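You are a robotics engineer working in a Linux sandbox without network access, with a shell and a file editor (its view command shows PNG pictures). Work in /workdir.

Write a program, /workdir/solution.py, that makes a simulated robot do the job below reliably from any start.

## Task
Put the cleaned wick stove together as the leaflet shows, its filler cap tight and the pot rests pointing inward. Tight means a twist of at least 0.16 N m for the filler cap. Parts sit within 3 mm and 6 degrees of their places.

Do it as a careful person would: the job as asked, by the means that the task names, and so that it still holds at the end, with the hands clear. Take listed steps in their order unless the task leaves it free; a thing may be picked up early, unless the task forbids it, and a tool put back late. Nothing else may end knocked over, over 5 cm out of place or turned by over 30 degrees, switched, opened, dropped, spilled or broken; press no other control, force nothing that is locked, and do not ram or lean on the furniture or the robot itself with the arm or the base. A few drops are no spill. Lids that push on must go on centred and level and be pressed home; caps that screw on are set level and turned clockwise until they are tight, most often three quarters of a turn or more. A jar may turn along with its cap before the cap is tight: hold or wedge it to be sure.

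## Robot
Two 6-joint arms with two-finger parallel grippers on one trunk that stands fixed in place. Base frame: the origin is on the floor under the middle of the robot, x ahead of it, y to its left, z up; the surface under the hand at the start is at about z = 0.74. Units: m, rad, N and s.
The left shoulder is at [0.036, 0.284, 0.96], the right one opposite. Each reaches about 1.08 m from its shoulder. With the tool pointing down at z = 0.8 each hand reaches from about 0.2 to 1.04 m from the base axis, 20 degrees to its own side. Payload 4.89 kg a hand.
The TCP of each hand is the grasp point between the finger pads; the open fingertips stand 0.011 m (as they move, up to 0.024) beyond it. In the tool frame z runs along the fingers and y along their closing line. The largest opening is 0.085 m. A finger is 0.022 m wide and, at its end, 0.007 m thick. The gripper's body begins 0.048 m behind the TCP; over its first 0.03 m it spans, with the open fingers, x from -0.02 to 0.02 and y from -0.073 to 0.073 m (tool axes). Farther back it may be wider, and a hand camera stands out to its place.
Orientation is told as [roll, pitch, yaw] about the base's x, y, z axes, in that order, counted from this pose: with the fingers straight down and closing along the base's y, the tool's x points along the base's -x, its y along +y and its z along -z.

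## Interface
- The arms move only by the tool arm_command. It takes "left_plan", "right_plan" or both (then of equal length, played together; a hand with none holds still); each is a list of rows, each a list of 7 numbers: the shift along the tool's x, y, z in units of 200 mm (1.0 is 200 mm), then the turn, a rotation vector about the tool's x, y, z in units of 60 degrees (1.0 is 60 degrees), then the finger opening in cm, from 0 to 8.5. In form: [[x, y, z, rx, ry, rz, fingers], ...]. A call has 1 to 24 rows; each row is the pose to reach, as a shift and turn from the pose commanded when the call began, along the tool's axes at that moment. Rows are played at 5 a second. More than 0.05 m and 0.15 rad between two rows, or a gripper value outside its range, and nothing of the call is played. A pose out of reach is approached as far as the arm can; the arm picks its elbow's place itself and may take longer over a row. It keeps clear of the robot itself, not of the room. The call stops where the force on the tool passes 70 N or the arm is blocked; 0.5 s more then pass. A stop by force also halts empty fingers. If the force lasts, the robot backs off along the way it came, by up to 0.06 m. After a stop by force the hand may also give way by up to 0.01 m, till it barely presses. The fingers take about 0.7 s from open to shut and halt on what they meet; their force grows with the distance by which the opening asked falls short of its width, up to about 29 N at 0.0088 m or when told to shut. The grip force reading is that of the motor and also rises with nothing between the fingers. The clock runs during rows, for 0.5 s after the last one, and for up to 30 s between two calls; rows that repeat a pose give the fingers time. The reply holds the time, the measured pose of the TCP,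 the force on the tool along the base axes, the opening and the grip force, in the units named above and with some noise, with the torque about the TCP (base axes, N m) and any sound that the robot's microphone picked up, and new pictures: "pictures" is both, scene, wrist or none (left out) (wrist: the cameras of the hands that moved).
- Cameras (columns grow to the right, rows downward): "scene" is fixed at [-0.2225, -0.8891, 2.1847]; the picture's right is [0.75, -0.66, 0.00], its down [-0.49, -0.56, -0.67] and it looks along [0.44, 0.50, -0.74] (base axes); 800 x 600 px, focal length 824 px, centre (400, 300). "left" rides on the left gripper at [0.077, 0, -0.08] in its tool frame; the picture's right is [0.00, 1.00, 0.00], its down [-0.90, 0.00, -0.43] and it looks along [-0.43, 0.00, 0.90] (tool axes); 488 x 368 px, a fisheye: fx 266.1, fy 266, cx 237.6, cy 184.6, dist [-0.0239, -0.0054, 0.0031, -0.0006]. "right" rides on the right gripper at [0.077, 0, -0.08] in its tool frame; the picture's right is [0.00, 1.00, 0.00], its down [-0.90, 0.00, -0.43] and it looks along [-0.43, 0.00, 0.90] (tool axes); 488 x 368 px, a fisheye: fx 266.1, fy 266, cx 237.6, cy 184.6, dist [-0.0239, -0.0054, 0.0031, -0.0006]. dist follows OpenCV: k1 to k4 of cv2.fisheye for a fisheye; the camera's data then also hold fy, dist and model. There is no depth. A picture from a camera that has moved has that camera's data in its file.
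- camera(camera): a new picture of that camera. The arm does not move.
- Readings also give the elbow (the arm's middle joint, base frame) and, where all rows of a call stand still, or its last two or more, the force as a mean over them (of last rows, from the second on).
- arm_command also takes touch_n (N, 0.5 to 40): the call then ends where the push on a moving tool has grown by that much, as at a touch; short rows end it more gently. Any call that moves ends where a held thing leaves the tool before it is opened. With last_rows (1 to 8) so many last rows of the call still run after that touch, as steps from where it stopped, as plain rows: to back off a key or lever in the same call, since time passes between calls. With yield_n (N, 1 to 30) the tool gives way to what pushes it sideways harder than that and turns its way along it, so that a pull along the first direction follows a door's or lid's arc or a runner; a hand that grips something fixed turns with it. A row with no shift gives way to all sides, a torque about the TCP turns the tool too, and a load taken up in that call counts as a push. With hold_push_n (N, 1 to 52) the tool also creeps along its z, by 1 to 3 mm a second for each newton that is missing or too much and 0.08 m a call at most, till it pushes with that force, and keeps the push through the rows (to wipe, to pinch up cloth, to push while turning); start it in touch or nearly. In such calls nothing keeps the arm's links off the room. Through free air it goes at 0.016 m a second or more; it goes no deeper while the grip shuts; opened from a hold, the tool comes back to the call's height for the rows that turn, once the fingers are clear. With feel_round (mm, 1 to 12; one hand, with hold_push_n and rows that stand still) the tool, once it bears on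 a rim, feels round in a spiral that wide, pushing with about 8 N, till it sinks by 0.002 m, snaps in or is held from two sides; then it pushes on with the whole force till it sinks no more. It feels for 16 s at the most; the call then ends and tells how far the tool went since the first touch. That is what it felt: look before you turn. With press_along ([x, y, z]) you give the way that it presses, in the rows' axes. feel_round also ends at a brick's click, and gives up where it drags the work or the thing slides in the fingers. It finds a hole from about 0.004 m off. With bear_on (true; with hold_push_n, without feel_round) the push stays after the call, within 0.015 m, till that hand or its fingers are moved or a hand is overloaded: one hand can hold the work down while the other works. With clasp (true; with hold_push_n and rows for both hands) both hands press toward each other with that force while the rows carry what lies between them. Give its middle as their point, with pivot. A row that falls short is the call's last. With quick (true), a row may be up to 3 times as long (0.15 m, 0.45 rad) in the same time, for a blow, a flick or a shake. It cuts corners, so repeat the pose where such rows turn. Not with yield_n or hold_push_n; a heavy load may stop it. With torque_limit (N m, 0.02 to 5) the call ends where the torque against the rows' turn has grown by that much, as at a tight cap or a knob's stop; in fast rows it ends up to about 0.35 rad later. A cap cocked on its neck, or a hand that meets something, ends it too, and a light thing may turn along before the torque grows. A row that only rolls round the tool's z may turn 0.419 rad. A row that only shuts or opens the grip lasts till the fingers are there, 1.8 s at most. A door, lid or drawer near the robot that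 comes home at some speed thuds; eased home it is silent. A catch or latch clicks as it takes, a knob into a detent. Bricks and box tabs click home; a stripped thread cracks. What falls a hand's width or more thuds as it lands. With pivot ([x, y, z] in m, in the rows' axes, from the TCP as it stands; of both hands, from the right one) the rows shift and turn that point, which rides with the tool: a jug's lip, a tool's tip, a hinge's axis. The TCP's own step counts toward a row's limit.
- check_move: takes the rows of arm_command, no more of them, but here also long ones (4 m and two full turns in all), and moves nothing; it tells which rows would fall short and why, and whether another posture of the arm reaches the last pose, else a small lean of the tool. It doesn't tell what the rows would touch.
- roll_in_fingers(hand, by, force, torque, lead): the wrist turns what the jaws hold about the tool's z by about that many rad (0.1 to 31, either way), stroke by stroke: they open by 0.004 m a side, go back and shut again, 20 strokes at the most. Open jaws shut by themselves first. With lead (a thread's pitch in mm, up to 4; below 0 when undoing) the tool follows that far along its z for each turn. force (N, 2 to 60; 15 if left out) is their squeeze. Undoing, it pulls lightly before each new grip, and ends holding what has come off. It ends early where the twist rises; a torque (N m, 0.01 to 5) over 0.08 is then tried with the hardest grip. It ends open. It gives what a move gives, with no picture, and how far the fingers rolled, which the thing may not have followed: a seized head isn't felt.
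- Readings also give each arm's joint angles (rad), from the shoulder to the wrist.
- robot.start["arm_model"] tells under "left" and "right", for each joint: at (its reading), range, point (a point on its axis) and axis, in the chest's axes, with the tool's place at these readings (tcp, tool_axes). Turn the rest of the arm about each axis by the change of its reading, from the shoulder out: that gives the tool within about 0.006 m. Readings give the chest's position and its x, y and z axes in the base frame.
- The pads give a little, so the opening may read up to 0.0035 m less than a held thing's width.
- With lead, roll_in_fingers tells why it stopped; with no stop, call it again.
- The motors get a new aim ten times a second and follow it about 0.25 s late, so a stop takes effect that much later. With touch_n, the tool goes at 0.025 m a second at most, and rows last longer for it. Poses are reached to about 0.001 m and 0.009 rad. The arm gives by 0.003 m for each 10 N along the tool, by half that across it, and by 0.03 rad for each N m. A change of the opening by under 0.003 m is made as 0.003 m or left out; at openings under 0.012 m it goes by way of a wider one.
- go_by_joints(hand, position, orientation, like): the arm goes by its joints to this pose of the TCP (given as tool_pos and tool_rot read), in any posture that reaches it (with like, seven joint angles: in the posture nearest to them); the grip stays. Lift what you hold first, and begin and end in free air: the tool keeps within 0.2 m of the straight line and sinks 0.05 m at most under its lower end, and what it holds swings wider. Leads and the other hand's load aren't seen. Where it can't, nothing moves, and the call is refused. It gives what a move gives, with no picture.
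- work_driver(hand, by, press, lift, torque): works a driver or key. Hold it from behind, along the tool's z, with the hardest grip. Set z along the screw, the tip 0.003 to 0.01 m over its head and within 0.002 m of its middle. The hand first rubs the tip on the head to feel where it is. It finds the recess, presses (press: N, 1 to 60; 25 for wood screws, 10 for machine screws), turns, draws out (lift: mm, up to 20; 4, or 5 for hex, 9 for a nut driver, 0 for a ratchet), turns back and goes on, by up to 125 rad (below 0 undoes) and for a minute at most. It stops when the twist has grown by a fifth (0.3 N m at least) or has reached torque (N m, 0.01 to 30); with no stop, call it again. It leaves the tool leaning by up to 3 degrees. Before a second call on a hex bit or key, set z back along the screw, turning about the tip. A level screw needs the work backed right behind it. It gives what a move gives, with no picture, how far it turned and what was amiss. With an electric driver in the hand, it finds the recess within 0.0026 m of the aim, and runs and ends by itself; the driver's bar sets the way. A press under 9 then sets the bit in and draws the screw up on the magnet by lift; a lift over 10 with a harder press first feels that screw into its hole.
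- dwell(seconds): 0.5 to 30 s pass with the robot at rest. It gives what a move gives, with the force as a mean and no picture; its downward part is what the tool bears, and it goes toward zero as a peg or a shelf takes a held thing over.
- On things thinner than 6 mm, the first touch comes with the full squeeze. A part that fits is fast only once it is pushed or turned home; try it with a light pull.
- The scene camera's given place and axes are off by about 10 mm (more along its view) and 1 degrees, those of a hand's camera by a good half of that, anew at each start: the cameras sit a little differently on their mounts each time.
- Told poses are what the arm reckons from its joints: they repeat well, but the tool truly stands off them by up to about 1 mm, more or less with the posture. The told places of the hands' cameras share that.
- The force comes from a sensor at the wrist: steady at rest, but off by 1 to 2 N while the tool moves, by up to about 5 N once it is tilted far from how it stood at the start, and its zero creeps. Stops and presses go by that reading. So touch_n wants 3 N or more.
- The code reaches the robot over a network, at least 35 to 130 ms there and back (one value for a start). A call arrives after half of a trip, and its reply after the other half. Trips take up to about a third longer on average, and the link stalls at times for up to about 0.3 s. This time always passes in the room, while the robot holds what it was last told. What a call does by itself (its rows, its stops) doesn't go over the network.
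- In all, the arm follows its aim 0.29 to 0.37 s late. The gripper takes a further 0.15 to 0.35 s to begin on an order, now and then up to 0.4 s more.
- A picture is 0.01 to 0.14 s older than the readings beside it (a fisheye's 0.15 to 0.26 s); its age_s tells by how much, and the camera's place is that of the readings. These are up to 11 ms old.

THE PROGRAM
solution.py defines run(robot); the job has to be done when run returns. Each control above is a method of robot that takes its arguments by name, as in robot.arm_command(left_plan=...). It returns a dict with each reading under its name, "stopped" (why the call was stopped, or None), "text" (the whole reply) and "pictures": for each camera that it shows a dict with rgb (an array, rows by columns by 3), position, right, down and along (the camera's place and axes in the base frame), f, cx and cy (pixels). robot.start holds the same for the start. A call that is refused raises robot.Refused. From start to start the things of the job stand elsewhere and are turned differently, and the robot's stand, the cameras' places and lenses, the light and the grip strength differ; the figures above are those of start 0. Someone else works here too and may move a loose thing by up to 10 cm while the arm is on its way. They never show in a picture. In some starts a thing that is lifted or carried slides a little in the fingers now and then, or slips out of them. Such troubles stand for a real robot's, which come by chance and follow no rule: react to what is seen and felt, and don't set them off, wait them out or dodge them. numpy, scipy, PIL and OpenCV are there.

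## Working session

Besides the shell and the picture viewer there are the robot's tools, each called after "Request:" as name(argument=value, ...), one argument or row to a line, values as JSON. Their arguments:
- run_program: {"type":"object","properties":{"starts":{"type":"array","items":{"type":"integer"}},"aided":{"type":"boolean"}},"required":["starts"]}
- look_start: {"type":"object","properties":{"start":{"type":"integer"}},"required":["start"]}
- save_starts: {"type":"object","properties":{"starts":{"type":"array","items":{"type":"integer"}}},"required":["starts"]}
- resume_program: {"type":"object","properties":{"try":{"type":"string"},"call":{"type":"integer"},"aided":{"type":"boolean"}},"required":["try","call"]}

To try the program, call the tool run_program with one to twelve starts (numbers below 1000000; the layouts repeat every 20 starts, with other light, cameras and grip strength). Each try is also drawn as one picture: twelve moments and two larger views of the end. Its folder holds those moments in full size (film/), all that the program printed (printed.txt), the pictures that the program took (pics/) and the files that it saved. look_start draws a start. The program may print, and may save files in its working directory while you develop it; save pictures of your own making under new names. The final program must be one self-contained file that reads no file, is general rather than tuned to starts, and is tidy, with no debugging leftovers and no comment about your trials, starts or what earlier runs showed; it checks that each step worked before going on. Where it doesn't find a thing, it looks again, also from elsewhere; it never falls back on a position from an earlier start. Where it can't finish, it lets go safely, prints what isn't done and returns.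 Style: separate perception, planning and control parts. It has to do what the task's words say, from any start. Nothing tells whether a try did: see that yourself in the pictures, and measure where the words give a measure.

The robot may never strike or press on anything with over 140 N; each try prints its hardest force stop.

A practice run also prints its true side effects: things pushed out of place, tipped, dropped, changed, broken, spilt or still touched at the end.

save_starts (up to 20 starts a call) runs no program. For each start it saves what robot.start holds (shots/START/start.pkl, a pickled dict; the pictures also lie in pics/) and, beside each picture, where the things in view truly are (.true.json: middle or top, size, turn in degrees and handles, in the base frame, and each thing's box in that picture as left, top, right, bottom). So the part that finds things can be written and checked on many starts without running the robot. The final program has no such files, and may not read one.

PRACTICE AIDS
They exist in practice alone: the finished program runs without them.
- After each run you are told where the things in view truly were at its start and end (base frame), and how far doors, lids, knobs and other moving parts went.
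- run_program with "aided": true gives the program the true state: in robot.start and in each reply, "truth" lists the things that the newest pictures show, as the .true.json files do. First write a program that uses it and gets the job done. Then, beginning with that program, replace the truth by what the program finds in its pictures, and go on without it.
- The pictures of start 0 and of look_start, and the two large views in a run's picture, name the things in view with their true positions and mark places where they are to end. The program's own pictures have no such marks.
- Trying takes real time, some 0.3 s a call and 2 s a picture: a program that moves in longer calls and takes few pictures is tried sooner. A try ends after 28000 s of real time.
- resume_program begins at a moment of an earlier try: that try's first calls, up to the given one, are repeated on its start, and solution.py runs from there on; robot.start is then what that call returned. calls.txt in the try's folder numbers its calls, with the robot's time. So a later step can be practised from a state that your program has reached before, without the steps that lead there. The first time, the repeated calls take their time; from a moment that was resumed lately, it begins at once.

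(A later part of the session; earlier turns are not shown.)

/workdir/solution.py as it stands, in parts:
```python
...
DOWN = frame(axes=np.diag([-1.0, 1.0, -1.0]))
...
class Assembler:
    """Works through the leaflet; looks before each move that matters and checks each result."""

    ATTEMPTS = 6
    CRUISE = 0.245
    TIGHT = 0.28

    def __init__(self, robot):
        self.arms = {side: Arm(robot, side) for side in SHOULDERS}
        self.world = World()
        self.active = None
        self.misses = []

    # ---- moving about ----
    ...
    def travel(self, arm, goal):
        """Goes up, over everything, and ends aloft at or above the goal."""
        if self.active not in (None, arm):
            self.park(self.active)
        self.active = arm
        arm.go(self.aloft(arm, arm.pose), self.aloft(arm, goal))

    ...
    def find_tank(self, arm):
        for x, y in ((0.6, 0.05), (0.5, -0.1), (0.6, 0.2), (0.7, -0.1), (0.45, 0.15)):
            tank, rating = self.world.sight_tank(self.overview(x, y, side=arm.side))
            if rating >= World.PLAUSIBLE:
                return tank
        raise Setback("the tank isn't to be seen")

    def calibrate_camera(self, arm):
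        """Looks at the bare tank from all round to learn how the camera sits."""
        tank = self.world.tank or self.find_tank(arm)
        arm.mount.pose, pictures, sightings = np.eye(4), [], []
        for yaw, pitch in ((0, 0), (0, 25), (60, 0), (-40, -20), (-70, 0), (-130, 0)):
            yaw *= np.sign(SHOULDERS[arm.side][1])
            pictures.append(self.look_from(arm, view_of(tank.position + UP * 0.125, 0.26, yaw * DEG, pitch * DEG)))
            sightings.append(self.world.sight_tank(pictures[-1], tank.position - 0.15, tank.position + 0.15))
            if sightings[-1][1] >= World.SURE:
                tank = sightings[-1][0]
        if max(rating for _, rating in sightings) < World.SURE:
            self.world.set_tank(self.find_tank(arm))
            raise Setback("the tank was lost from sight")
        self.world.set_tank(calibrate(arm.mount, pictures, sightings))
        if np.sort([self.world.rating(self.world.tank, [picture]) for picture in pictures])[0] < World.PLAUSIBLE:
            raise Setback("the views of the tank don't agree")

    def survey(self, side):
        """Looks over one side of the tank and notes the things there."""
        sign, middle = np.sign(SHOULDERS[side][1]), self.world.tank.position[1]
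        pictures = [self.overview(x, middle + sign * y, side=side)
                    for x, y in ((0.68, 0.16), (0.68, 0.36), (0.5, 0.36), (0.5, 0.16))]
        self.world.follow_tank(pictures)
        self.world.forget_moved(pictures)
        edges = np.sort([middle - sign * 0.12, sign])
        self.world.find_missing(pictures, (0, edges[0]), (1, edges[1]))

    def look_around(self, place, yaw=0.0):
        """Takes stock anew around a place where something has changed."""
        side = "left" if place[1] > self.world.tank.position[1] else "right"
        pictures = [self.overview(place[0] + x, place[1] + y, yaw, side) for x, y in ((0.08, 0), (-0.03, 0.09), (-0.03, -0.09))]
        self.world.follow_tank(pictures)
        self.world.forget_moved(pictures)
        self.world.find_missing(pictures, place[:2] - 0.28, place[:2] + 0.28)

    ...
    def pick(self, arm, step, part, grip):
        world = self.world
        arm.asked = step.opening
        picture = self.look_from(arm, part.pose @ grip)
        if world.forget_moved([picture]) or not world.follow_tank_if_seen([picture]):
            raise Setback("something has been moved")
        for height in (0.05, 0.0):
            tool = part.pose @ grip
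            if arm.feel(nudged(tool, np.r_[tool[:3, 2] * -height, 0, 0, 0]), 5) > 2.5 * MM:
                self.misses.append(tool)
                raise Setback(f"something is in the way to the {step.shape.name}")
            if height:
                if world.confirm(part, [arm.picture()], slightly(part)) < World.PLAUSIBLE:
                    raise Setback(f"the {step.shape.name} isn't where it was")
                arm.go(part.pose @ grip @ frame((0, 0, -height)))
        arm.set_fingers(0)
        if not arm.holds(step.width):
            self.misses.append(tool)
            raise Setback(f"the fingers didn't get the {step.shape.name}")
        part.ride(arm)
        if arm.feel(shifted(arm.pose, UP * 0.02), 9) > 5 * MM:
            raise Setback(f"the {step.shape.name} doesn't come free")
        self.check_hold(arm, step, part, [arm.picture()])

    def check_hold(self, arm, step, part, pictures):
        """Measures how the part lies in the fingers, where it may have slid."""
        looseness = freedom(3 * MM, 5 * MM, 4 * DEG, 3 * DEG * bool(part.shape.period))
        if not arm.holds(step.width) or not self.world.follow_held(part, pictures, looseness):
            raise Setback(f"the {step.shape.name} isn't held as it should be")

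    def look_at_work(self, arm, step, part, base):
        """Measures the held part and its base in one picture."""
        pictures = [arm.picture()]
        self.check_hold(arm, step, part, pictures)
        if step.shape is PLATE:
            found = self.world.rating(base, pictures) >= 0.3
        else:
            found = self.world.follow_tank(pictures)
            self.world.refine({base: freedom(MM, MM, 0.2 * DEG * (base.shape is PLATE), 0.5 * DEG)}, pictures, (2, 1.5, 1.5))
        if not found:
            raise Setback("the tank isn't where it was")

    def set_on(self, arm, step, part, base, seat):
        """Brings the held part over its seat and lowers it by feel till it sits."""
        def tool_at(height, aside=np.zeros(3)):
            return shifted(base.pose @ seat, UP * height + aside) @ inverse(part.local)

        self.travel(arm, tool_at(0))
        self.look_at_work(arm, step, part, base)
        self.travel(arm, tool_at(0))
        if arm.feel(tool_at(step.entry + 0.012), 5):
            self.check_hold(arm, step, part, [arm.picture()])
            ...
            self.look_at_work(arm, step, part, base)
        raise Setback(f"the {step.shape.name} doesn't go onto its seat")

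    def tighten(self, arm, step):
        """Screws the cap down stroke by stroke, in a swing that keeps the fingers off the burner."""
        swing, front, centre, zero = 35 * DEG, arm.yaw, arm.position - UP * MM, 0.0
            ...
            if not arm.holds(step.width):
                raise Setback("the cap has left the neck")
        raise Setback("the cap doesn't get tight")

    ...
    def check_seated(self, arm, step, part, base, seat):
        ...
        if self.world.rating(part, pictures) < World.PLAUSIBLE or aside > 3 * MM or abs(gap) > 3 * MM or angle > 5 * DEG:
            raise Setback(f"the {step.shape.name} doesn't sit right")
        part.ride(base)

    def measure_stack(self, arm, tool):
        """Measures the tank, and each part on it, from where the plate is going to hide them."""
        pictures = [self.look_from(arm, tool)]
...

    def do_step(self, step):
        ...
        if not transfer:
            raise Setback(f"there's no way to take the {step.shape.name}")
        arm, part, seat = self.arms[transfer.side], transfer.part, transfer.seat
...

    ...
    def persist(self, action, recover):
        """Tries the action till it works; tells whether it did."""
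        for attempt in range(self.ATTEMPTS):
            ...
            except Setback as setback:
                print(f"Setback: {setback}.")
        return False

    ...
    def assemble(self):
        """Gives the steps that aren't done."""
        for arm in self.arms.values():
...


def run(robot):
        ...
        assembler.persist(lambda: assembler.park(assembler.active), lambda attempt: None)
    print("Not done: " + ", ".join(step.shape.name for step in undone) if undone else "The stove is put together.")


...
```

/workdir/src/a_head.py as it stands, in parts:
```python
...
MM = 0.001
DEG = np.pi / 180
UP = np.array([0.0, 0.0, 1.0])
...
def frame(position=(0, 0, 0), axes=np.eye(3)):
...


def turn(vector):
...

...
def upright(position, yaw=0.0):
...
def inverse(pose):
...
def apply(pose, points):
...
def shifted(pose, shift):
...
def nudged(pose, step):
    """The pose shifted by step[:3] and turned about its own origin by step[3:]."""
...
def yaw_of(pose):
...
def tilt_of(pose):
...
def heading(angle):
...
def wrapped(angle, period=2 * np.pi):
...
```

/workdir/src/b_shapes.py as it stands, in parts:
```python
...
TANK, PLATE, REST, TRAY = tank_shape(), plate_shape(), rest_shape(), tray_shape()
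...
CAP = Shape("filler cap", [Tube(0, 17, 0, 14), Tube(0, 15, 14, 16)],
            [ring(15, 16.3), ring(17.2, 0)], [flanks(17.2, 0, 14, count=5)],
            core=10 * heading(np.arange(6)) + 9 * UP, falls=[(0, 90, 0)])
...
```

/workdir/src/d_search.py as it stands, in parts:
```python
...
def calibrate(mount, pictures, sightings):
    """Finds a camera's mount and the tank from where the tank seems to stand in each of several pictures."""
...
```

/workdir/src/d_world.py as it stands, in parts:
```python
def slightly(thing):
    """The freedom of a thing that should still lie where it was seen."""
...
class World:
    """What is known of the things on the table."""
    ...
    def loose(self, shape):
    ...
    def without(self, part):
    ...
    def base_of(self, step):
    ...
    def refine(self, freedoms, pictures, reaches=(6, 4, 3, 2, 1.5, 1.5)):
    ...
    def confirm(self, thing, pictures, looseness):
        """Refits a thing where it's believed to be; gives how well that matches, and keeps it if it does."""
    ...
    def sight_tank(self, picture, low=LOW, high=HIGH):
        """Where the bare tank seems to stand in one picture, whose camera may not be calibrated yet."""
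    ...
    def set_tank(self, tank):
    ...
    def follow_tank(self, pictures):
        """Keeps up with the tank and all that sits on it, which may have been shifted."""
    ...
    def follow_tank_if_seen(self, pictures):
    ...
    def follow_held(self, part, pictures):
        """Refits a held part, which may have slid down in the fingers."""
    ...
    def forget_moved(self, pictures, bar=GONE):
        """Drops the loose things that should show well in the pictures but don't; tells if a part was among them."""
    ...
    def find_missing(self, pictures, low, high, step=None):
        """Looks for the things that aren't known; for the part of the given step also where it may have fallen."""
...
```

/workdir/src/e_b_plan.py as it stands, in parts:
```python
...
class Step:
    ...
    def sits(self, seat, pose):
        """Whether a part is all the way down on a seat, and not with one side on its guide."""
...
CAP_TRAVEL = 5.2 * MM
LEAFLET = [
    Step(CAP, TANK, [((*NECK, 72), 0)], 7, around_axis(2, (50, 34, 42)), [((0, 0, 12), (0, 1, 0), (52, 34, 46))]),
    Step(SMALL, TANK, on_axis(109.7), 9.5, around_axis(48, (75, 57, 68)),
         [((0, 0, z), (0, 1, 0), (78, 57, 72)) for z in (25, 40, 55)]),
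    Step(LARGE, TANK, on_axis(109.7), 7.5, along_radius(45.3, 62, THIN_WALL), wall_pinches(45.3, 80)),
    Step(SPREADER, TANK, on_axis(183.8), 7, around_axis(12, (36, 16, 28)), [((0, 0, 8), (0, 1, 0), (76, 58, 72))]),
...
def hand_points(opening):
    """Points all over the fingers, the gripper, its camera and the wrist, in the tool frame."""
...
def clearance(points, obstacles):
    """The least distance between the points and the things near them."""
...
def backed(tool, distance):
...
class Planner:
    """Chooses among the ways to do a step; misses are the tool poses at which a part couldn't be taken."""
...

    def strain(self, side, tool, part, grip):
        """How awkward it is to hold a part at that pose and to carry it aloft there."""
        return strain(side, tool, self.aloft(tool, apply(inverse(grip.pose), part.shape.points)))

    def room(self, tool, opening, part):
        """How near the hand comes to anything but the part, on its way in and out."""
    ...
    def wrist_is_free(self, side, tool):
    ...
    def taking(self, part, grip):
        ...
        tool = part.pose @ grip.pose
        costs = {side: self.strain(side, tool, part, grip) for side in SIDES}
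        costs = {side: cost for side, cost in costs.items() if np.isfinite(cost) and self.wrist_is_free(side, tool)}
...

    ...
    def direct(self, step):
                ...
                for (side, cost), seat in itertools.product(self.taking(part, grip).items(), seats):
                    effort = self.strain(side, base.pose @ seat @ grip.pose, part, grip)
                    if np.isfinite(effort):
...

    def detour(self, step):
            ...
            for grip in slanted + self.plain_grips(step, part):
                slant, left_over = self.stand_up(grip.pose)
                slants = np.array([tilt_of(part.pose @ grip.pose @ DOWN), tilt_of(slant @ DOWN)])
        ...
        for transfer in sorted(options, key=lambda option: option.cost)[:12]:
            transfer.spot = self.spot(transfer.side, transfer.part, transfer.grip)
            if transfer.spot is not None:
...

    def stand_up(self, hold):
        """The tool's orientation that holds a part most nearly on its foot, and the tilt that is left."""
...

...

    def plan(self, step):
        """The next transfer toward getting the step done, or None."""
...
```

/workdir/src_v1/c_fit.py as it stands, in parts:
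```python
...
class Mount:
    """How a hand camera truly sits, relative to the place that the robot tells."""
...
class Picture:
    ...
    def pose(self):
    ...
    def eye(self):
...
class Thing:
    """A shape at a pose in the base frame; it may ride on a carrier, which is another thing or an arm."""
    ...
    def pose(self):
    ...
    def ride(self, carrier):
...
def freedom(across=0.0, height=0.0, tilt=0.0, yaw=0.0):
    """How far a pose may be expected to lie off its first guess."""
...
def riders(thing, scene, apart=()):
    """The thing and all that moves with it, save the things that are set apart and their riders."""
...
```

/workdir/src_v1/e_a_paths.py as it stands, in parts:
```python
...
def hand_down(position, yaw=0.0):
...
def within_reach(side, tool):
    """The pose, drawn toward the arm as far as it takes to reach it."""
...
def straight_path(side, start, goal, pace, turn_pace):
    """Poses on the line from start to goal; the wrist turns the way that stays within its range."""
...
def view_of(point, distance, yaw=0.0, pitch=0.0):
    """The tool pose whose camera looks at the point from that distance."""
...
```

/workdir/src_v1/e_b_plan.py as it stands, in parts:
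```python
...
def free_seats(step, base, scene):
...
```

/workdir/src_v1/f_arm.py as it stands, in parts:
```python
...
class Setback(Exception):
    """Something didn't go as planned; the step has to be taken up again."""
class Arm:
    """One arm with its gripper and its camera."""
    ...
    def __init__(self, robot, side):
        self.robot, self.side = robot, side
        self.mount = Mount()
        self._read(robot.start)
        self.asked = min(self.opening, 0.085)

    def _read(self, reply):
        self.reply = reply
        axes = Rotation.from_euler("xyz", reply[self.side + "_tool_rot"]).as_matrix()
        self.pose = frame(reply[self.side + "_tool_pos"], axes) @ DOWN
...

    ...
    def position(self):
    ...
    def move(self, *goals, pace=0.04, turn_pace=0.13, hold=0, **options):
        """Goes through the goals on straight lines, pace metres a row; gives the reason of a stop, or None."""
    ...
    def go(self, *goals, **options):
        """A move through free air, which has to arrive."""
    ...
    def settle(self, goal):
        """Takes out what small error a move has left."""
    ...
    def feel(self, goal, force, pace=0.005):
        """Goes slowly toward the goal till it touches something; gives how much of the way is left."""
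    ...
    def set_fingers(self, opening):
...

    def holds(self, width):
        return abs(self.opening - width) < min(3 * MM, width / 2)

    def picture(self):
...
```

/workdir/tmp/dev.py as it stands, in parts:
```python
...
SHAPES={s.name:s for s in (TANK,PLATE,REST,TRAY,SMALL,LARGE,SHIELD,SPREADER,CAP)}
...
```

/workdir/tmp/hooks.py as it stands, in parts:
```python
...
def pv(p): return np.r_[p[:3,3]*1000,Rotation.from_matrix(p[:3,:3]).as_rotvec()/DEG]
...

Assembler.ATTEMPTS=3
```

```bash
cd /workdir; python3 - <<'E'
p='/workdir/src/e_b_plan.py'; s=open(p).read()
a=s.index("    def stand_up("); b=s.index("    def plan(self")
s=s[:a]+'''    def stand_up(self, part, hold):
        """The tool's orientation that sets a part most nearly on its foot, and the tilt that is left."""
        load, hand = apply(inverse(hold), part.shape.points), hand_points(0.05)
        for pitch in np.linspace(np.clip(np.arctan2(hold[2, 0], -hold[2, 2]), -60 * DEG, 60 * DEG), 0, 13):
            tool = frame(axes=turn([0, pitch, 0])) @ DOWN
            if apply(tool, hand[hand[:, 2] < -0.03])[:, 2].min() > apply(tool, load)[:, 2].min() + 0.017:
                break
        return tool, tilt_of(tool @ inverse(hold))

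    def spot(self, side, part, hold, opening):
        """The tool's pose at which it sets a part down on a free spot in front of the tank, or None."""
        world, radius = self.world, part.shape.radius
        slant, load = self.stand_up(part, hold)[0], apply(inverse(hold), part.shape.points)
        others, handy = world.without(part), world.tank.position[:2] - [0.2, 0]
        places = itertools.product(np.arange(0.33 + radius, 0.75, 0.025), np.arange(-0.45, 0.46, 0.025) + handy[1])
        for place in sorted(places, key=lambda place: np.linalg.norm(place - handy)):
            if clearance(np.array([[*place, world.table + 0.01]]), others) < min(radius + 0.02, 0.085):
                continue
            for yaw in np.array([0, -1, 1, -2, 2, -3, 3, -4, 4, -5, 5, 6]) * 30 * DEG:
                tool = upright((0, 0, 0), yaw) @ slant
                points = apply(tool, load)
                tool = shifted(tool, np.r_[place - points[:, :2].mean(0), world.table - points[:, 2].min()])
                if (np.isfinite(self.strain(side, tool, part, hold)) and self.wrist_is_free(side, tool)
                        and clearance(apply(tool, load), others) > 0.008 and self.room(tool, opening, part) > 0.012):
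                    return tool
        return None

'''+s[b:]
s=s.replace("def strain(self, side, tool, part, grip):","def strain(self, side, tool, part, hold):").replace("self.aloft(tool, apply(inverse(grip.pose), part.shape.points))","self.aloft(tool, apply(inverse(hold), part.shape.points))")
s=s.replace("self.strain(side, tool, part, grip) for","self.strain(side, tool, part, grip.pose) for").replace("@ grip.pose, part, grip)","@ grip.pose, part, grip.pose)")
s=s.replace("self.stand_up(grip.pose)","self.stand_up(part, grip.pose)").replace("self.spot(transfer.side, transfer.part, transfer.grip)","self.spot(transfer.side, transfer.part, transfer.grip.pose, transfer.grip.opening)")
open(p,'w').write(s)

p='/workdir/src/f_arm.py'; s=open(p).read()
s=s.replace("""        self.mount = Mount()
""","""        self.mount, self.grip = Mount(), None
""").replace("""        self.reply = reply
""","").replace("""    def holds(self, width):
        return abs(self.opening - width) < min(3 * MM, width / 2)
""","""    def holds(self):
        return abs(self.opening - self.grip.width) < min(3 * MM, 0.55 * self.grip.width)
""")
open(p,'w').write(s)
E
cat > src/g_job.py <<'E'
# ======================================================================================
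# Control: the job
# ======================================================================================

class Assembler:
    """Works through the leaflet; looks before each move that matters and checks each result."""

    ATTEMPTS = 8
    TIGHT = 0.28

    def __init__(self, robot):
        self.arms = {side: Arm(robot, side) for side in SIDES}
        self.world = World()
        self.planner = Planner(self.world)
        self.active = None

    # ---- moving about ----

    def load(self, arm):
        return next((thing for thing in self.world.things if thing.carrier is arm), None)

    def aloft(self, arm, tool):
        part = self.load(arm)
        return self.planner.aloft(tool, part and apply(part.local, part.shape.points))

    def travel(self, arm, goal):
        """Goes up, over everything, and ends aloft at or above the goal."""
        if self.active not in (None, arm):
            self.park(self.active)
        self.active = arm
        start, goal = (within_reach(arm.side, self.aloft(arm, tool)) for tool in (arm.pose, goal))
        arm.go(start, *(self.aloft(arm, tool) for tool in straight_path(arm.side, start, goal, 0.036, 0.12)))

    def park(self, arm):
        self.active = arm
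        self.travel(arm, hand_down([0.36, 0.45 * SIDES[arm.side], self.world.table + 0.38]))
        self.active = None

    # ---- looking ----

    def look_from(self, arm, tool):
        self.travel(arm, tool)
        return arm.picture()

    def overview(self, side, x, y, yaw=0.0):
        """A picture of the table around a place."""
        self.arms[side].asked = 0.085
        place = [np.clip(x, 0.35, 0.72), np.clip(y, -0.5, 0.6), self.world.table + 0.31]
        return self.look_from(self.arms[side], hand_down(place, yaw))

    def find_tank(self, arm):
        for x, y in ((0.6, 0.05), (0.5, -0.1), (0.6, 0.2), (0.7, -0.1), (0.45, 0.15)):
            tank, rating = self.world.sight_tank(self.overview(arm.side, x, y))
            if rating >= World.PLAUSIBLE:
                return tank
        raise Setback("the tank isn't to be seen")

    def calibrate_camera(self, arm):
        """Looks at the bare tank from all round to learn how the camera sits."""
        tank = self.world.tank or self.find_tank(arm)
        arm.mount.pose, pictures, sightings = np.eye(4), [], []
        for yaw, pitch in ((0, 0), (0, 25), (60, 0), (-40, -20), (-70, 0), (-130, 0)):
            view = view_of(tank.position + UP * 0.125, 0.26, yaw * SIDES[arm.side] * DEG, pitch * DEG)
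            pictures.append(self.look_from(arm, view))
            sightings.append(self.world.sight_tank(pictures[-1], tank.position - 0.15, tank.position + 0.15))
            if sightings[-1][1] >= World.PLAUSIBLE + 0.05:
                tank = sightings[-1][0]
        if max(rating for _, rating in sightings) < World.PLAUSIBLE:
            self.world.set_tank(self.find_tank(arm))
            raise Setback("the tank was lost from sight")
        self.world.set_tank(calibrate(arm.mount, pictures, sightings))
        if min(self.world.rating(self.world.tank, [picture]) for picture in pictures) < World.PLAUSIBLE + 0.05:
            raise Setback("the views of the tank don't agree")

    def take_stock(self, pictures, low, high, step):
        self.world.follow_tank(pictures)
        self.world.forget_moved(pictures, World.PLAUSIBLE)
        self.world.find_missing(pictures, low, high, step)

    def survey(self, side, step=None):
        """Looks over one side of the tank and notes the things there."""
        sign, middle = SIDES[side], self.world.tank.position[1]
        pictures = [self.overview(side, x, middle + sign * y)
                    for x, y in ((0.68, 0.16), (0.68, 0.36), (0.5, 0.36), (0.5, 0.16))]
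        edges = np.sort([middle - sign * 0.12, sign])
        self.take_stock(pictures, (0, edges[0]), (1, edges[1]), step)

    def look_around(self, place, step, yaw=0.0):
        """Takes stock anew around a place where something has changed."""
        side = "left" if place[1] > self.world.tank.position[1] else "right"
        pictures = [self.overview(side, place[0] + x, place[1] + y, yaw)
                    for x, y in ((0.08, 0), (-0.03, 0.09), (-0.03, -0.09))]
        self.take_stock(pictures, place[:2] - 0.28, place[:2] + 0.28, step)

    def measure_stack(self, arm, tool):
        """Measures the tank, and each part on it, from where the plate is going to hide them."""
        arm.asked = 0.085
        pictures = [self.look_from(arm, tool)]
        if not self.world.follow_tank(pictures):
            raise Setback("the tank isn't where it was")
        pictures.append(self.look_from(arm, shifted(arm.pose, UP * 0.04)))
        self.world.refine({thing: freedom(MM, MM, 0, DEG * bool(thing.shape.period))
                           for thing in riders(self.world.tank, self.world.things)}, pictures, (3, 2, 1.5, 1.5))

    def check_hold(self, arm, pictures):
        """Measures how the part lies in the fingers, where it may have slid."""
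        part = self.load(arm)
        if not arm.holds() or not self.world.follow_held(part, pictures):
            raise Setback(f"the {part.shape.name} isn't held as it should be")

    def look_at_work(self, arm, base):
        """Measures the held part and its base in one picture."""
        world, pictures = self.world, [arm.picture()]
        self.check_hold(arm, pictures)
        if self.load(arm).shape is PLATE:
            found = world.rating(base, pictures) >= World.GONE
        else:
            found = world.follow_tank(pictures)
            world.refine({base: freedom(MM, MM, 0.2 * DEG * (base.shape is PLATE), 0.5 * DEG)}, pictures, (2, 1.5, 1.5))
        if not found:
            raise Setback("the tank isn't where it was")

    # ---- handling ----

    def grasp(self, arm, part, grip):
        """Comes down on a part, looking from afar and from near, and shuts the fingers on it."""
        world, name = self.world, part.shape.name

        def come_to(distance):
            if arm.feel(backed(part.pose @ grip.pose, distance), 5) > 2.5 * MM:
                self.planner.misses.append(part.pose @ grip.pose)
                raise Setback(f"something is in the way to the {name}")

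        arm.grip, arm.asked = grip, grip.opening
        pictures = [self.look_from(arm, backed(part.pose @ grip.pose, Planner.APPROACH))]
        if not world.follow_tank_if_seen(pictures) or world.forget_moved(pictures):
            raise Setback("something has been moved")
        come_to(Planner.APPROACH)
        if world.confirm(part, [arm.picture()], slightly(part)) < World.GONE:
            raise Setback(f"the {name} isn't where it was")
        arm.go(backed(part.pose @ grip.pose, Planner.APPROACH))
        come_to(0)
        arm.set_fingers(0)
        if not arm.holds():
            self.planner.misses.append(part.pose @ grip.pose)
            raise Setback(f"the fingers didn't get the {name}")

    def pick(self, arm, part, grip):
        self.grasp(arm, part, grip)
        part.ride(arm)
        if arm.feel(shifted(arm.pose, UP * 0.02), 9) > 5 * MM:
            part.ride(None)
            raise Setback(f"the {part.shape.name} doesn't come free")
        self.check_hold(arm, [arm.picture()])

    def let_go(self, arm):
        if self.load(arm):
            self.load(arm).ride(None)
        arm.set_fingers(max(arm.grip.release, arm.asked))
        arm.grip = None
        arm.move(backed(arm.pose, 0.05), pace=0.008, hold=2)

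    def put_down(self, arm, spot):
        self.travel(arm, spot)
        arm.feel(shifted(spot, -UP * 0.01), 4)
        self.let_go(arm)

    def set_on(self, arm, step, base, seat):
        """Brings the held part over a seat and lowers it by feel till it's down; tries around where it isn't."""
        part = self.load(arm)

        def tool_at(height, aside=0):
            return shifted(base.pose @ seat, UP * height + aside) @ inverse(part.local)

        self.travel(arm, tool_at(0))
        self.look_at_work(arm, base)
        self.travel(arm, tool_at(0))
        arm.feel(tool_at(step.entry + 0.012), 5)
        self.look_at_work(arm, base)
        for aside in [0, 0, *(1.3 * MM * heading(np.array([0, 3, 1, 4, 2, 5]) * 60 * DEG))]:
            arm.go(tool_at(step.entry + 3 * MM, aside))
            arm.settle(tool_at(step.entry + 3 * MM, aside))
            arm.feel(tool_at(-5 * MM, aside), 4, pace=0.002)
            self.look_at_work(arm, base)
            gap = step.gap(base.pose @ seat, part.pose)
            note("gap", gap * 1000)
            if gap < 0.45 * step.entry:
                return
            arm.go(shifted(arm.pose, UP * max(step.entry + 6 * MM - gap, 6 * MM)))
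            self.look_at_work(arm, base)
        raise Setback(f"the {step.shape.name} doesn't go onto its seat")

    def tighten(self, arm, centre):
        """Screws the cap down stroke by stroke, in a swing that keeps the fingers off the burner."""
        swing, front, zero = 35 * DEG, yaw_of(self.world.tank.pose), 0.0
        for _ in range(40):
            end = nudged(arm.pose, np.r_[0, 0, 0, UP * wrapped(front - swing - arm.yaw)])
            if arm.move(end, turn_pace=0.1, hold=2, torque_limit=0.12, hold_push_n=3):
                twists = []
                while wrapped(arm.yaw - front) > -swing and len(twists) < 16:
                    arm.move(nudged(arm.pose, np.r_[0, 0, 0, UP * -0.04]), turn_pace=0.021, hold=2)
                    twists.append(arm.torque[2] - zero)
                    note("twist", float(twists[-1]), arm.yaw / DEG, float(zero))
                    if len(twists) >= 2 and np.mean(twists[-2:]) >= self.TIGHT:
                        return
                if len(twists) == 16 and np.mean(twists[-8:]) >= 0.2:
                    return
            arm.set_fingers(arm.grip.release)
            arm.go(hand_down(centre, front + swing), turn_pace=0.3)
            zero = 0.7 * zero + 0.3 * arm.torque[2]
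            arm.set_fingers(0)
            if not arm.holds():
                raise Setback("the cap has left the neck")
        raise Setback("the cap doesn't get tight")

    def check_seated(self, arm, step, part, base, seat):
        world, pictures = self.world, [arm.picture()]
        part.ride(base)
        world.follow_tank(pictures)
        part.ride(None)
        freedoms = {part: freedom(2 * MM, 3 * MM, 3 * DEG, 2 * DEG * bool(part.shape.period))}
        if step.shape is not PLATE:
            freedoms[base] = freedom(MM, MM, 0, 0.5 * DEG)
        world.refine(freedoms, pictures)
        note("seated", step.shape.name, pv(inverse(base.pose @ seat) @ part.pose), world.rating(part, pictures))
        if world.rating(part, pictures) < World.GONE or not step.sits(base.pose @ seat, part.pose):
            raise Setback(f"the {step.shape.name} doesn't sit right")
        part.ride(base)

    # ---- the steps ----

    def close_tank(self, step, arm, cap):
        """Tightens the cap that is held on the neck."""
        tank = self.world.tank
        seat = tank.pose @ step.seats[0]
        self.tighten(arm, np.r_[cap.position[:2], (seat @ arm.grip.pose)[2, 3] + CAP_TRAVEL / 2])
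        cap.ride(None)
        cap.pose = seat
        self.let_go(arm)
        self.check_seated(arm, step, cap, tank, step.seats[0])

    def already_there(self, step):
        """Takes over a part that is found on its seat; a cap is made sure of by tightening it."""
        world, base = self.world, self.world.base_of(step)
        for part, seat in itertools.product(world.loose(step.shape), world.free_seats(step)):
            if step.shape is CAP and np.linalg.norm(part.position - (base.pose @ seat)[:3, 3]) < CAP_TRAVEL + 3 * MM:
                part.pose, grip = upright(part.position, yaw_of(base.pose)), step.grips[0]
                arm = self.arms[min(SIDES, key=lambda side: strain(side, part.pose @ grip.pose))]
                self.grasp(arm, part, grip)
                self.close_tank(step, arm, part)
                return True
            if step.sits(base.pose @ seat, part.pose):
                part.ride(base)
                return True
        return False

    def carry_out(self, step, transfer):
        arm, part, seat, base = self.arms[transfer.side], transfer.part, transfer.seat, self.world.base_of(step)
        if step.shape is PLATE:
            self.measure_stack(arm, base.pose @ seat @ transfer.grip.pose)
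        self.pick(arm, part, transfer.grip)
        if step.shape is CAP:
            self.set_on(arm, step, base, shifted(seat, UP * CAP_TRAVEL))
            self.close_tank(step, arm, part)
        else:
            self.set_on(arm, step, base, seat)
            self.let_go(arm)
            self.check_seated(arm, step, part, base, seat)

    def do_step(self, step):
        """Adds one part to the stove; where it lies badly, it is stood on a handy spot first."""
        for _ in range(4):
            for side in SIDES:
                if not self.world.loose(step.shape):
                    self.survey(side, step)
            if not self.world.loose(step.shape):
                raise Setback(f"the {step.shape.name} isn't to be seen")
            if self.already_there(step):
                return
            transfer = self.planner.plan(step)
            if not transfer:
                raise Setback(f"there's no way to take the {step.shape.name}")
            note("plan", step.shape.name, transfer.side, pv(transfer.part.pose @ transfer.grip.pose @ DOWN), transfer.cost, transfer.spot is not None and pv(transfer.spot @ DOWN))
            if transfer.spot is None:
                return self.carry_out(step, transfer)
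            self.pick(self.arms[transfer.side], transfer.part, transfer.grip)
            self.put_down(self.arms[transfer.side], transfer.spot)
            self.look_around(transfer.part.position, step)
        raise Setback(f"the {step.shape.name} doesn't stay on its foot")

    # ---- recovering ----

    def free_hand(self):
        """Stands what the working hand still holds on a free spot, and draws the hand clear."""
        arm = self.active
        if not arm or not arm.grip:
            return
        part = self.load(arm)
        if part and arm.opening < 0.4 * arm.grip.width:
            self.world.things.remove(part)
        elif part:
            arm.feel(shifted(arm.pose, UP * 0.02), 9)
            spot = self.planner.spot(arm.side, part, inverse(part.local), arm.grip.opening)
            return self.put_down(arm, arm.pose if spot is None else spot)
        self.let_go(arm)

    def regroup(self, step, attempt):
        place = self.active.position if self.active else self.world.tank.position
        self.free_hand()
        self.look_around(place, step, (0.5, 0, -0.5)[attempt % 3])

    def persist(self, action, recover=None):
        """Tries the action till it works; tells whether it did."""
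        for attempt in range(self.ATTEMPTS):
            try:
                if attempt and recover:
                    recover(attempt)
                action()
                return True
            except Setback as setback:
                print(f"Setback: {setback}.")
        return False

    def prepare(self, side):
        self.park(self.arms["right" if side == "left" else "left"])
        self.calibrate_camera(self.arms[side])
        self.survey(side)

    def assemble(self):
        """Gives the steps that aren't done."""
        if not all(self.persist(lambda: self.prepare(side)) for side in SIDES):
            return LEAFLET
        for index, step in enumerate(LEAFLET):
            self.planner.misses = []
            if not self.persist(lambda: self.do_step(step), lambda attempt: self.regroup(step, attempt)):
                return LEAFLET[index:]
        return []

    def finish(self):
        self.free_hand()
        if self.active:
            self.park(self.active)


def run(robot):
    assembler = Assembler(robot)
    undone = assembler.assemble()
    assembler.persist(assembler.finish)
    print("Not done: " + ", ".join(step.shape.name for step in undone) if undone else "The stove is put together.")
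E
python3 - <<'E'
p='/workdir/src/g_job.py'; s=open(p).read()
s=s.replace("""        self.park(self.arms["right" if side == "left" else "left"])
""","").replace("self.active = None\n\n    # ---- moving","self.active = self.arms[\"right\"]\n\n    # ---- moving")
open(p,'w').write(s)
E
sed -i 's/ATTEMPTS=3/ATTEMPTS=4/' tmp/hooks.py; tmp/mk.sh
cat > tmp/t_plan.py <<'E'
exec(open('tmp/dev.py').read())
import json,time
def note(*a): pass
def world_of(s):
    W=World(); T={}
    for f in glob.glob(f'/workdir/shots/{s}/pics/*.true.json'):
        for t in json.load(open(f))['things']: T[(t['name'],tuple(t['centre']))]=t
    for (n,c),t in T.items():
        sh=SHAPES.get('tray' if 'tray' in n else n)
        if not sh: continue
        yaw=(t['yaw']+(0 if sh is REST else 90))*DEG; p=np.r_[c[:2],t['foot_top_z'][0]]
        if sh is REST: p=p+0.012*heading(yaw)
        if sh is PLATE: p=p-0.010*heading(yaw)
        th=Thing(sh,upright(p,yaw))
        if sh is TANK: W.set_tank(th)
        else: W.things.append(th)
    return W
if __name__=='__main__':
  for s in range(20):
    W=world_of(s); P=Planner(W); out=[]; t0=time.time()
    for st in LEAFLET:
        if not W.loose(st.shape): out.append('--'); continue
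        tr=P.plan(st)
        if tr is None: out.append('NONE'); break
        out.append(f"{tr.side[0]}{tr.cost:.1f}"+('D' if tr.spot is not None else ''))
        b=W.base_of(st); tr.part.pose=b.pose@(tr.seat if tr.seat is not None else W.free_seats(st)[0]); tr.part.ride(b)
    print(s,out,'%.1fs'%(time.time()-t0))
E
python3 tmp/t_plan.py
```

```text
Traceback (most recent call last):
  File "/workdir/tmp/t_plan.py", line 23, in <module>
    tr=P.plan(st)
  File "/workdir/src/e_b_plan.py", line 230, in plan
    best = min(self.direct(step), key=lambda transfer: transfer.cost, default=None)
  File "/workdir/src/e_b_plan.py", line 179, in direct
    for (side, cost), seat in itertools.product(self.taking(part, grip).items(), seats):
                                                ~~~~~~~~~~~^^^^^^^^^^^^
  File "/workdir/src/e_b_plan.py", line 163, in taking
    room = self.room(tool, grip.opening, part) if costs else -1
           ~~~~~~~~~^^^^^^^^^^^^^^^^^^^^^^^^^^
  File "/workdir/src/e_b_plan.py", line 148, in room
    ways = [backed(tool, self.APPROACH)] + [tool] * (tilt_of(tool @ DOWN) > 10 * DEG)
                                           ~~~~~~~^~~~~~~~~~~~~~~~~~~~~~~~~~~~~~~~~~~
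TypeError: can't multiply sequence by non-int of type 'numpy.bool'
```

```bash
cd /workdir; ls; wc -l src/*; cat tmp/mk.sh; cat src/a_head.py src/b_shapes.py
```

```text
pics
runs
shots
solution.py
src
src_v1
start0
tmp
  132 src/a_head.py
  147 src/b_shapes.py
  232 src/c_fit.py
  117 src/d_search.py
  148 src/d_world.py
   78 src/e_a_paths.py
  236 src/e_b_plan.py
   93 src/f_arm.py
  348 src/g_job.py
 1531 total
#!/bin/bash
cd /workdir; cat src/[a-x]_*.py tmp/hooks.py $1 > solution.py; python3 -m pyflakes solution.py 2>/dev/null | grep -v redefinition; python3 -c "import solution"
"""Assembles the wick stove in the leaflet's order with the two hand cameras as the only eyes."""
import functools
import itertools

import cv2
import numpy as np
from scipy.spatial.transform import Rotation

MM = 0.001
DEG = np.pi / 180
UP = np.array([0.0, 0.0, 1.0])


# ======================================================================================
# Geometry
# ======================================================================================

def frame(position=(0, 0, 0), axes=np.eye(3)):
    pose = np.eye(4)
    pose[:3, :3], pose[:3, 3] = axes, position
    return pose


def turn(vector):
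    return Rotation.from_rotvec(np.array(vector, float)).as_matrix()


def turn_between(start, goal):
    """Rotation vector, in the base's axes, that takes one pose's axes to another's."""
    return Rotation.from_matrix(goal[:3, :3] @ start[:3, :3].T).as_rotvec()


def upright(position, yaw=0.0):
    return frame(position, turn(UP * yaw))


def inverse(pose):
    return frame(-pose[:3, :3].T @ pose[:3, 3], pose[:3, :3].T)


def apply(pose, points):
    return np.asarray(points) @ pose[:3, :3].T + pose[:3, 3]


def shifted(pose, shift):
    return frame(pose[:3, 3] + shift, pose[:3, :3])


def nudged(pose, step):
    """The pose shifted by step[:3] and turned about its own origin by step[3:]."""
    return frame(pose[:3, 3] + step[:3], turn(step[3:]) @ pose[:3, :3])


def offset(start, goal):
    return np.r_[goal[:3, 3] - start[:3, 3], turn_between(start, goal)]


def yaw_of(pose):
    return np.arctan2(pose[1, 0], pose[0, 0])


def tilt_of(pose):
    return np.arccos(np.clip(pose[2, 2], -1, 1))


def heading(angle):
    angle = np.asarray(angle, float)
    return np.stack([np.cos(angle), np.sin(angle), np.zeros_like(angle)], -1)


def wrapped(angle, period=2 * np.pi):
    return (angle + period / 2) % period - period / 2


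def unit(vectors):
    return vectors / (np.linalg.norm(vectors, axis=-1, keepdims=True) + 1e-12)


def span(low, high, start, step):
    """Where along the lines start + t * step a coordinate lies between low and high."""
    step = np.where(np.abs(step) < 1e-9, 1e-9, step)
    a, b = (low - start) / step, (high - start) / step
    return np.minimum(a, b), np.maximum(a, b)


class Tube:
    """An upright hollow or solid cylinder; sizes in mm."""

    def __init__(self, inner, outer, bottom, top, at=(0, 0)):
        self.inner, self.outer, self.bottom, self.top = (v * MM for v in (inner, outer, bottom, top))
        self.at = np.array(at[:2]) * MM

    def _within(self, radius, start, step):
        start, step = start[:, :2] - self.at, step[:, :2]
        square = (step ** 2).sum(1) + 1e-12
        middle = -(start * step).sum(1) / square
        half = middle ** 2 - ((start ** 2).sum(1) - radius ** 2) / square
        half = np.where(half > 0, np.sqrt(np.abs(half)), -1e3)
        return middle - half, middle + half

    def cuts(self, start, step, margin):
        """Which of the segments from start to start + step pass through the body."""
        enter, leave = span(self.bottom - margin, self.top + margin, start[:, 2], step[:, 2])
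        near, far = self._within(self.outer + margin, start, step)
        enter, leave = np.maximum(np.maximum(enter, near), 0), np.minimum(np.minimum(leave, far), 1)
        if not self.inner:
            return enter < leave
        near, far = self._within(self.inner - margin, start, step)
        return (enter < leave) & ~((near <= enter) & (leave <= far))

    def distance(self, points):
        radius = np.linalg.norm(points[:, :2] - self.at, axis=1)
        across = np.maximum(radius - self.outer, self.inner - radius if self.inner else -1)
        along = np.maximum(points[:, 2] - self.top, self.bottom - points[:, 2])
        return np.hypot(np.maximum(across, 0), np.maximum(along, 0)) + np.minimum(np.maximum(across, along), 0)


class Box:
    """A box between two corners; sizes in mm."""

    def __init__(self, corner, opposite):
        self.low, self.high = np.minimum(corner, opposite) * MM, np.maximum(corner, opposite) * MM

    def cuts(self, start, step, margin):
        enter, leave = span(self.low - margin, self.high + margin, start, step)
        return np.maximum(enter.max(1), 0) < np.minimum(leave.min(1), 1)

    def distance(self, points):
        outside = np.maximum(self.low - points, points - self.high)
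        return np.linalg.norm(np.maximum(outside, 0), axis=1) + np.minimum(outside.max(1), 0)


# ======================================================================================
# The parts and the hand
# ======================================================================================

def ring(radius, height, at=(0, 0), count=None):
    """Points and tangents of a level circle; sizes in mm."""
    count = count or int(np.clip(2.2 * radius, 14, 110))
    angles = (np.arange(count) + 0.5) * 2 * np.pi / count
    return (heading(angles) * radius + [at[0], at[1], height]) * MM, heading(angles + np.pi / 2)


def line(start, end, pitch=2.5):
    """Points and tangents of a straight edge, short of its corners; sizes in mm."""
    start, end = np.array(start, float), np.array(end, float)
    count = max(int(np.linalg.norm(end - start) / pitch), 2)
    points = np.linspace(start, end, count + 2)[1:-1]
    return points * MM, np.tile(unit(end - start), (count, 1))


def flanks(radius, bottom, top, at=(0, 0), count=8):
    """Points on the axis of an upright cylinder and its radius: its outline depends on the eye."""
    axis = np.linspace([at[0], at[1], bottom], [at[0], at[1], top], count + 2)[1:-1]
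    return np.c_[axis, np.full(count, radius)] * MM


class Shape:
    """A rigid thing: the bodies that fill it and the edges that a camera can see on it.

    The origin lies at its foot. It looks the same after a turn by period; a round one has none.
    The core of a small thing is a few points well inside it, in mm. Its falls are the other
    ways in which it can lie, as rotation vectors in degrees.
    """

    def __init__(self, name, bodies, edges, cylinders=(), period=0.0, core=(), falls=()):
        self.name, self.bodies, self.period = name, bodies, period
        self.core, self.falls = np.array(core) * MM, falls
        self.points = np.vstack([points for points, _ in edges])
        self.tangents = np.vstack([tangents for _, tangents in edges])
        self.cylinders = np.vstack(cylinders) if cylinders else np.zeros((0, 4))
        self.radius = np.hypot(*self.points[:, :2].T).max()

    def edges(self, eye):
        """Points and tangents of all edges as seen from eye, in the shape's own frame."""
        axis, radius = self.cylinders[:, :3], self.cylinders[:, 3]
        to_eye = eye - axis
        bearing = np.arctan2(to_eye[:, 1], to_eye[:, 0])
        spread = np.arccos(np.minimum(radius / (np.hypot(to_eye[:, 0], to_eye[:, 1]) + 1e-9), 1))
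        sides = [axis + radius[:, None] * heading(bearing + sign * spread) for sign in (-1, 1)]
        return np.vstack([self.points] + sides), np.vstack([self.tangents, np.tile(UP, (2 * len(axis), 1))])

    def hides(self, points, eye, margin):
        step = eye - points
        start = points + unit(step) * MM
        return np.any([body.cuts(start, step, margin) for body in self.bodies], axis=0)

    def distance(self, points):
        return np.min([body.distance(points) for body in self.bodies], axis=0)


def sleeve(name, inner, outer, height):
    return Shape(name, [Tube(inner, outer, 0, height)],
                 [ring(outer, height), ring(inner, height), ring(outer, 0), ring(inner, 0)],
                 [flanks(outer, 0, height, count=14)], falls=[(0, 90, 0)])


def tank_shape():
    bodies = [Tube(0, 121, 0, 56.5), Tube(0, 117, 0, 58.3), Tube(0, 68.8, 107, 109.5), Tube(0, 22, 109, 118.5),
              Tube(39.5, 42, 109, 116), Tube(57.5, 61, 109, 116), Tube(0, 12.1, 58, 84, NECK)]
    edges = [ring(69.1, 109.6), ring(21.9, 118.9), ring(57.2, 116.8), ring(39.4, 116.6), ring(119, 58.6, count=80),
             ring(122.4, 30.5, count=60), ring(10.1, 84.2, NECK, 36), ring(12.1, 59, NECK, 16)]
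    cylinders = [flanks(12.5, 62, 82, NECK, 6)]
    for at in POSTS:
        bodies += [Tube(0, 5.8, 58, 189, at), Tube(0, 8.8, 189, 192, at), Tube(0, 3.3, 192, 205, at)]
        edges.append(ring(8.9, 191.8, at, 24))
        cylinders.append(flanks(5.85, 62, 186, at, 20))
    return Shape("stove tank", bodies, edges, cylinders, 360 * DEG)


def plate_shape():
    bodies = [Tube(52, 98, 0, 1), Tube(95.6, 99.2, 0, 13.7)] + [Tube(0, 2.9, 1, 14, at) for at in PEGS]
    edges = [ring(51.5, 0.8), ring(99.4, 13.8), ring(95.5, 13.8)]
    for at in POSTS:
        bodies.append(Tube(4.2, 10.6, 0, 6.7, at))
        edges += [ring(10.7, 6.8, at, 24), ring(4.1, 6.8, at)]
    return Shape("top plate", bodies, edges + [ring(1.6, 16, at, 10) for at in PEGS],
                 [flanks(3, 3, 13, at, 3) for at in PEGS], 120 * DEG)


def rest_shape():
    """The origin lies under the middle between the two holes; the nose points along -x."""
    end, side, top, tip, cheek = 18.4, 6.9, 26, -42.2, 5
    edges = [line((end, -side, z), (end, side, z)) for z in (0, top)]
    edges += [line((tip, -cheek, z), (tip, cheek, z)) for z in (top - 4, top)]
    edges += [line((-end, -side, 0), (-end, side, 0)), ring(3.7, top, (-10.5, 0)), ring(3.7, top, (10.5, 0))]
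    for y, nose in ((-side, -cheek), (side, cheek)):
        edges += [line((-end, y, z), (end, y, z)) for z in (0, top)]
        edges += [line((x, y, 0), (x, y, top)) for x in (-end, end)]
        edges += [line((tip, nose, top), (-end, nose, top)), line((tip, nose, top - 4), (-end, nose, top - 13))]
    bodies = [Box((-end, -side, 0), (end, side, top)), Box((tip, -cheek, 22), (-end, cheek, top)),
              Box((-30, -cheek, 17.5), (-end, cheek, top))]
    return Shape("pot rest", bodies, edges, period=360 * DEG, core=[(x, 0, 21) for x in range(-32, 17, 8)],
                 falls=[(90, 0, 0), (-90, 0, 0), (180, 0, 0)])


def tray_shape():
    """Only the rim, which may stand in a finger's way."""
    x, y, top = 135, 150, 14
    bodies, edges = [], []
    for side in (-1, 1):
        bodies += [Box((side * x, -y, 0), (side * (x - 7), y, top)), Box((-x, side * y, 0), (x, side * (y - 7), top))]
        edges += [line((side * x, 15 - y, top), (side * x, y - 15, top), 6),
                  line((15 - x, side * y, top), (x - 15, side * y, top), 6)]
    return Shape("tray", bodies, edges, period=180 * DEG)


NECK = (-100.9, 0)
POSTS = [108 * heading(angle * DEG) for angle in (0, 120, 240)]
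PEGS = [radius * heading(angle * DEG) for angle in (60, 180, 300) for radius in (63, 84)]
TANK, PLATE, REST, TRAY = tank_shape(), plate_shape(), rest_shape(), tray_shape()
SMALL = sleeve("small burner sleeve", 25.3, 28.5, 80)
LARGE = sleeve("large burner sleeve", 44.4, 47.5, 80)
SHIELD = sleeve("heat shield", 63.0, 66.4, 78)
SPREADER = Shape("flame spreader", [Tube(0, 24, 0, 7), Tube(0, 29, 7, 9), Tube(0, 7.8, 9, 25)],
                 [ring(29, 9.2), ring(5.5, 27)], [flanks(7.8, 10, 25, count=5)],
                 core=20 * heading(np.arange(6)) + 6 * UP, falls=[(0, 143, 0)])
CAP = Shape("filler cap", [Tube(0, 17, 0, 14), Tube(0, 15, 14, 16)],
            [ring(15, 16.3), ring(17.2, 0)], [flanks(17.2, 0, 14, count=5)],
            core=10 * heading(np.arange(6)) + 9 * UP, falls=[(0, 90, 0)])


def finger_reach(opening):
    """How far the fingertips stand beyond the TCP."""
    return np.interp(opening, [0, 0.015, 0.03, 0.06, 0.085], [0.024, 0.024, 0.023, 0.019, 0.011])


def hand_bodies(opening):
    """Boxes that enclose the fingers and the gripper, in the tool frame."""
    half, tip = opening / 2 / MM, finger_reach(opening) / MM
    knuckle = 65 + half / 5
    bodies = [Box((-19, -knuckle, -85), (19, knuckle, tip - 62))]
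    for side in (-1, 1):
        bodies += [Box((-11, side * half, tip - 38), (11, side * (half + 7), tip)),
                   Box((-8, side * half, tip - 38), (8, side * (half + 13), tip - 6)),
                   Box((-19, side * (half - 3), tip - 62), (19, side * (half + 36), tip - 37))]
    return bodies
```

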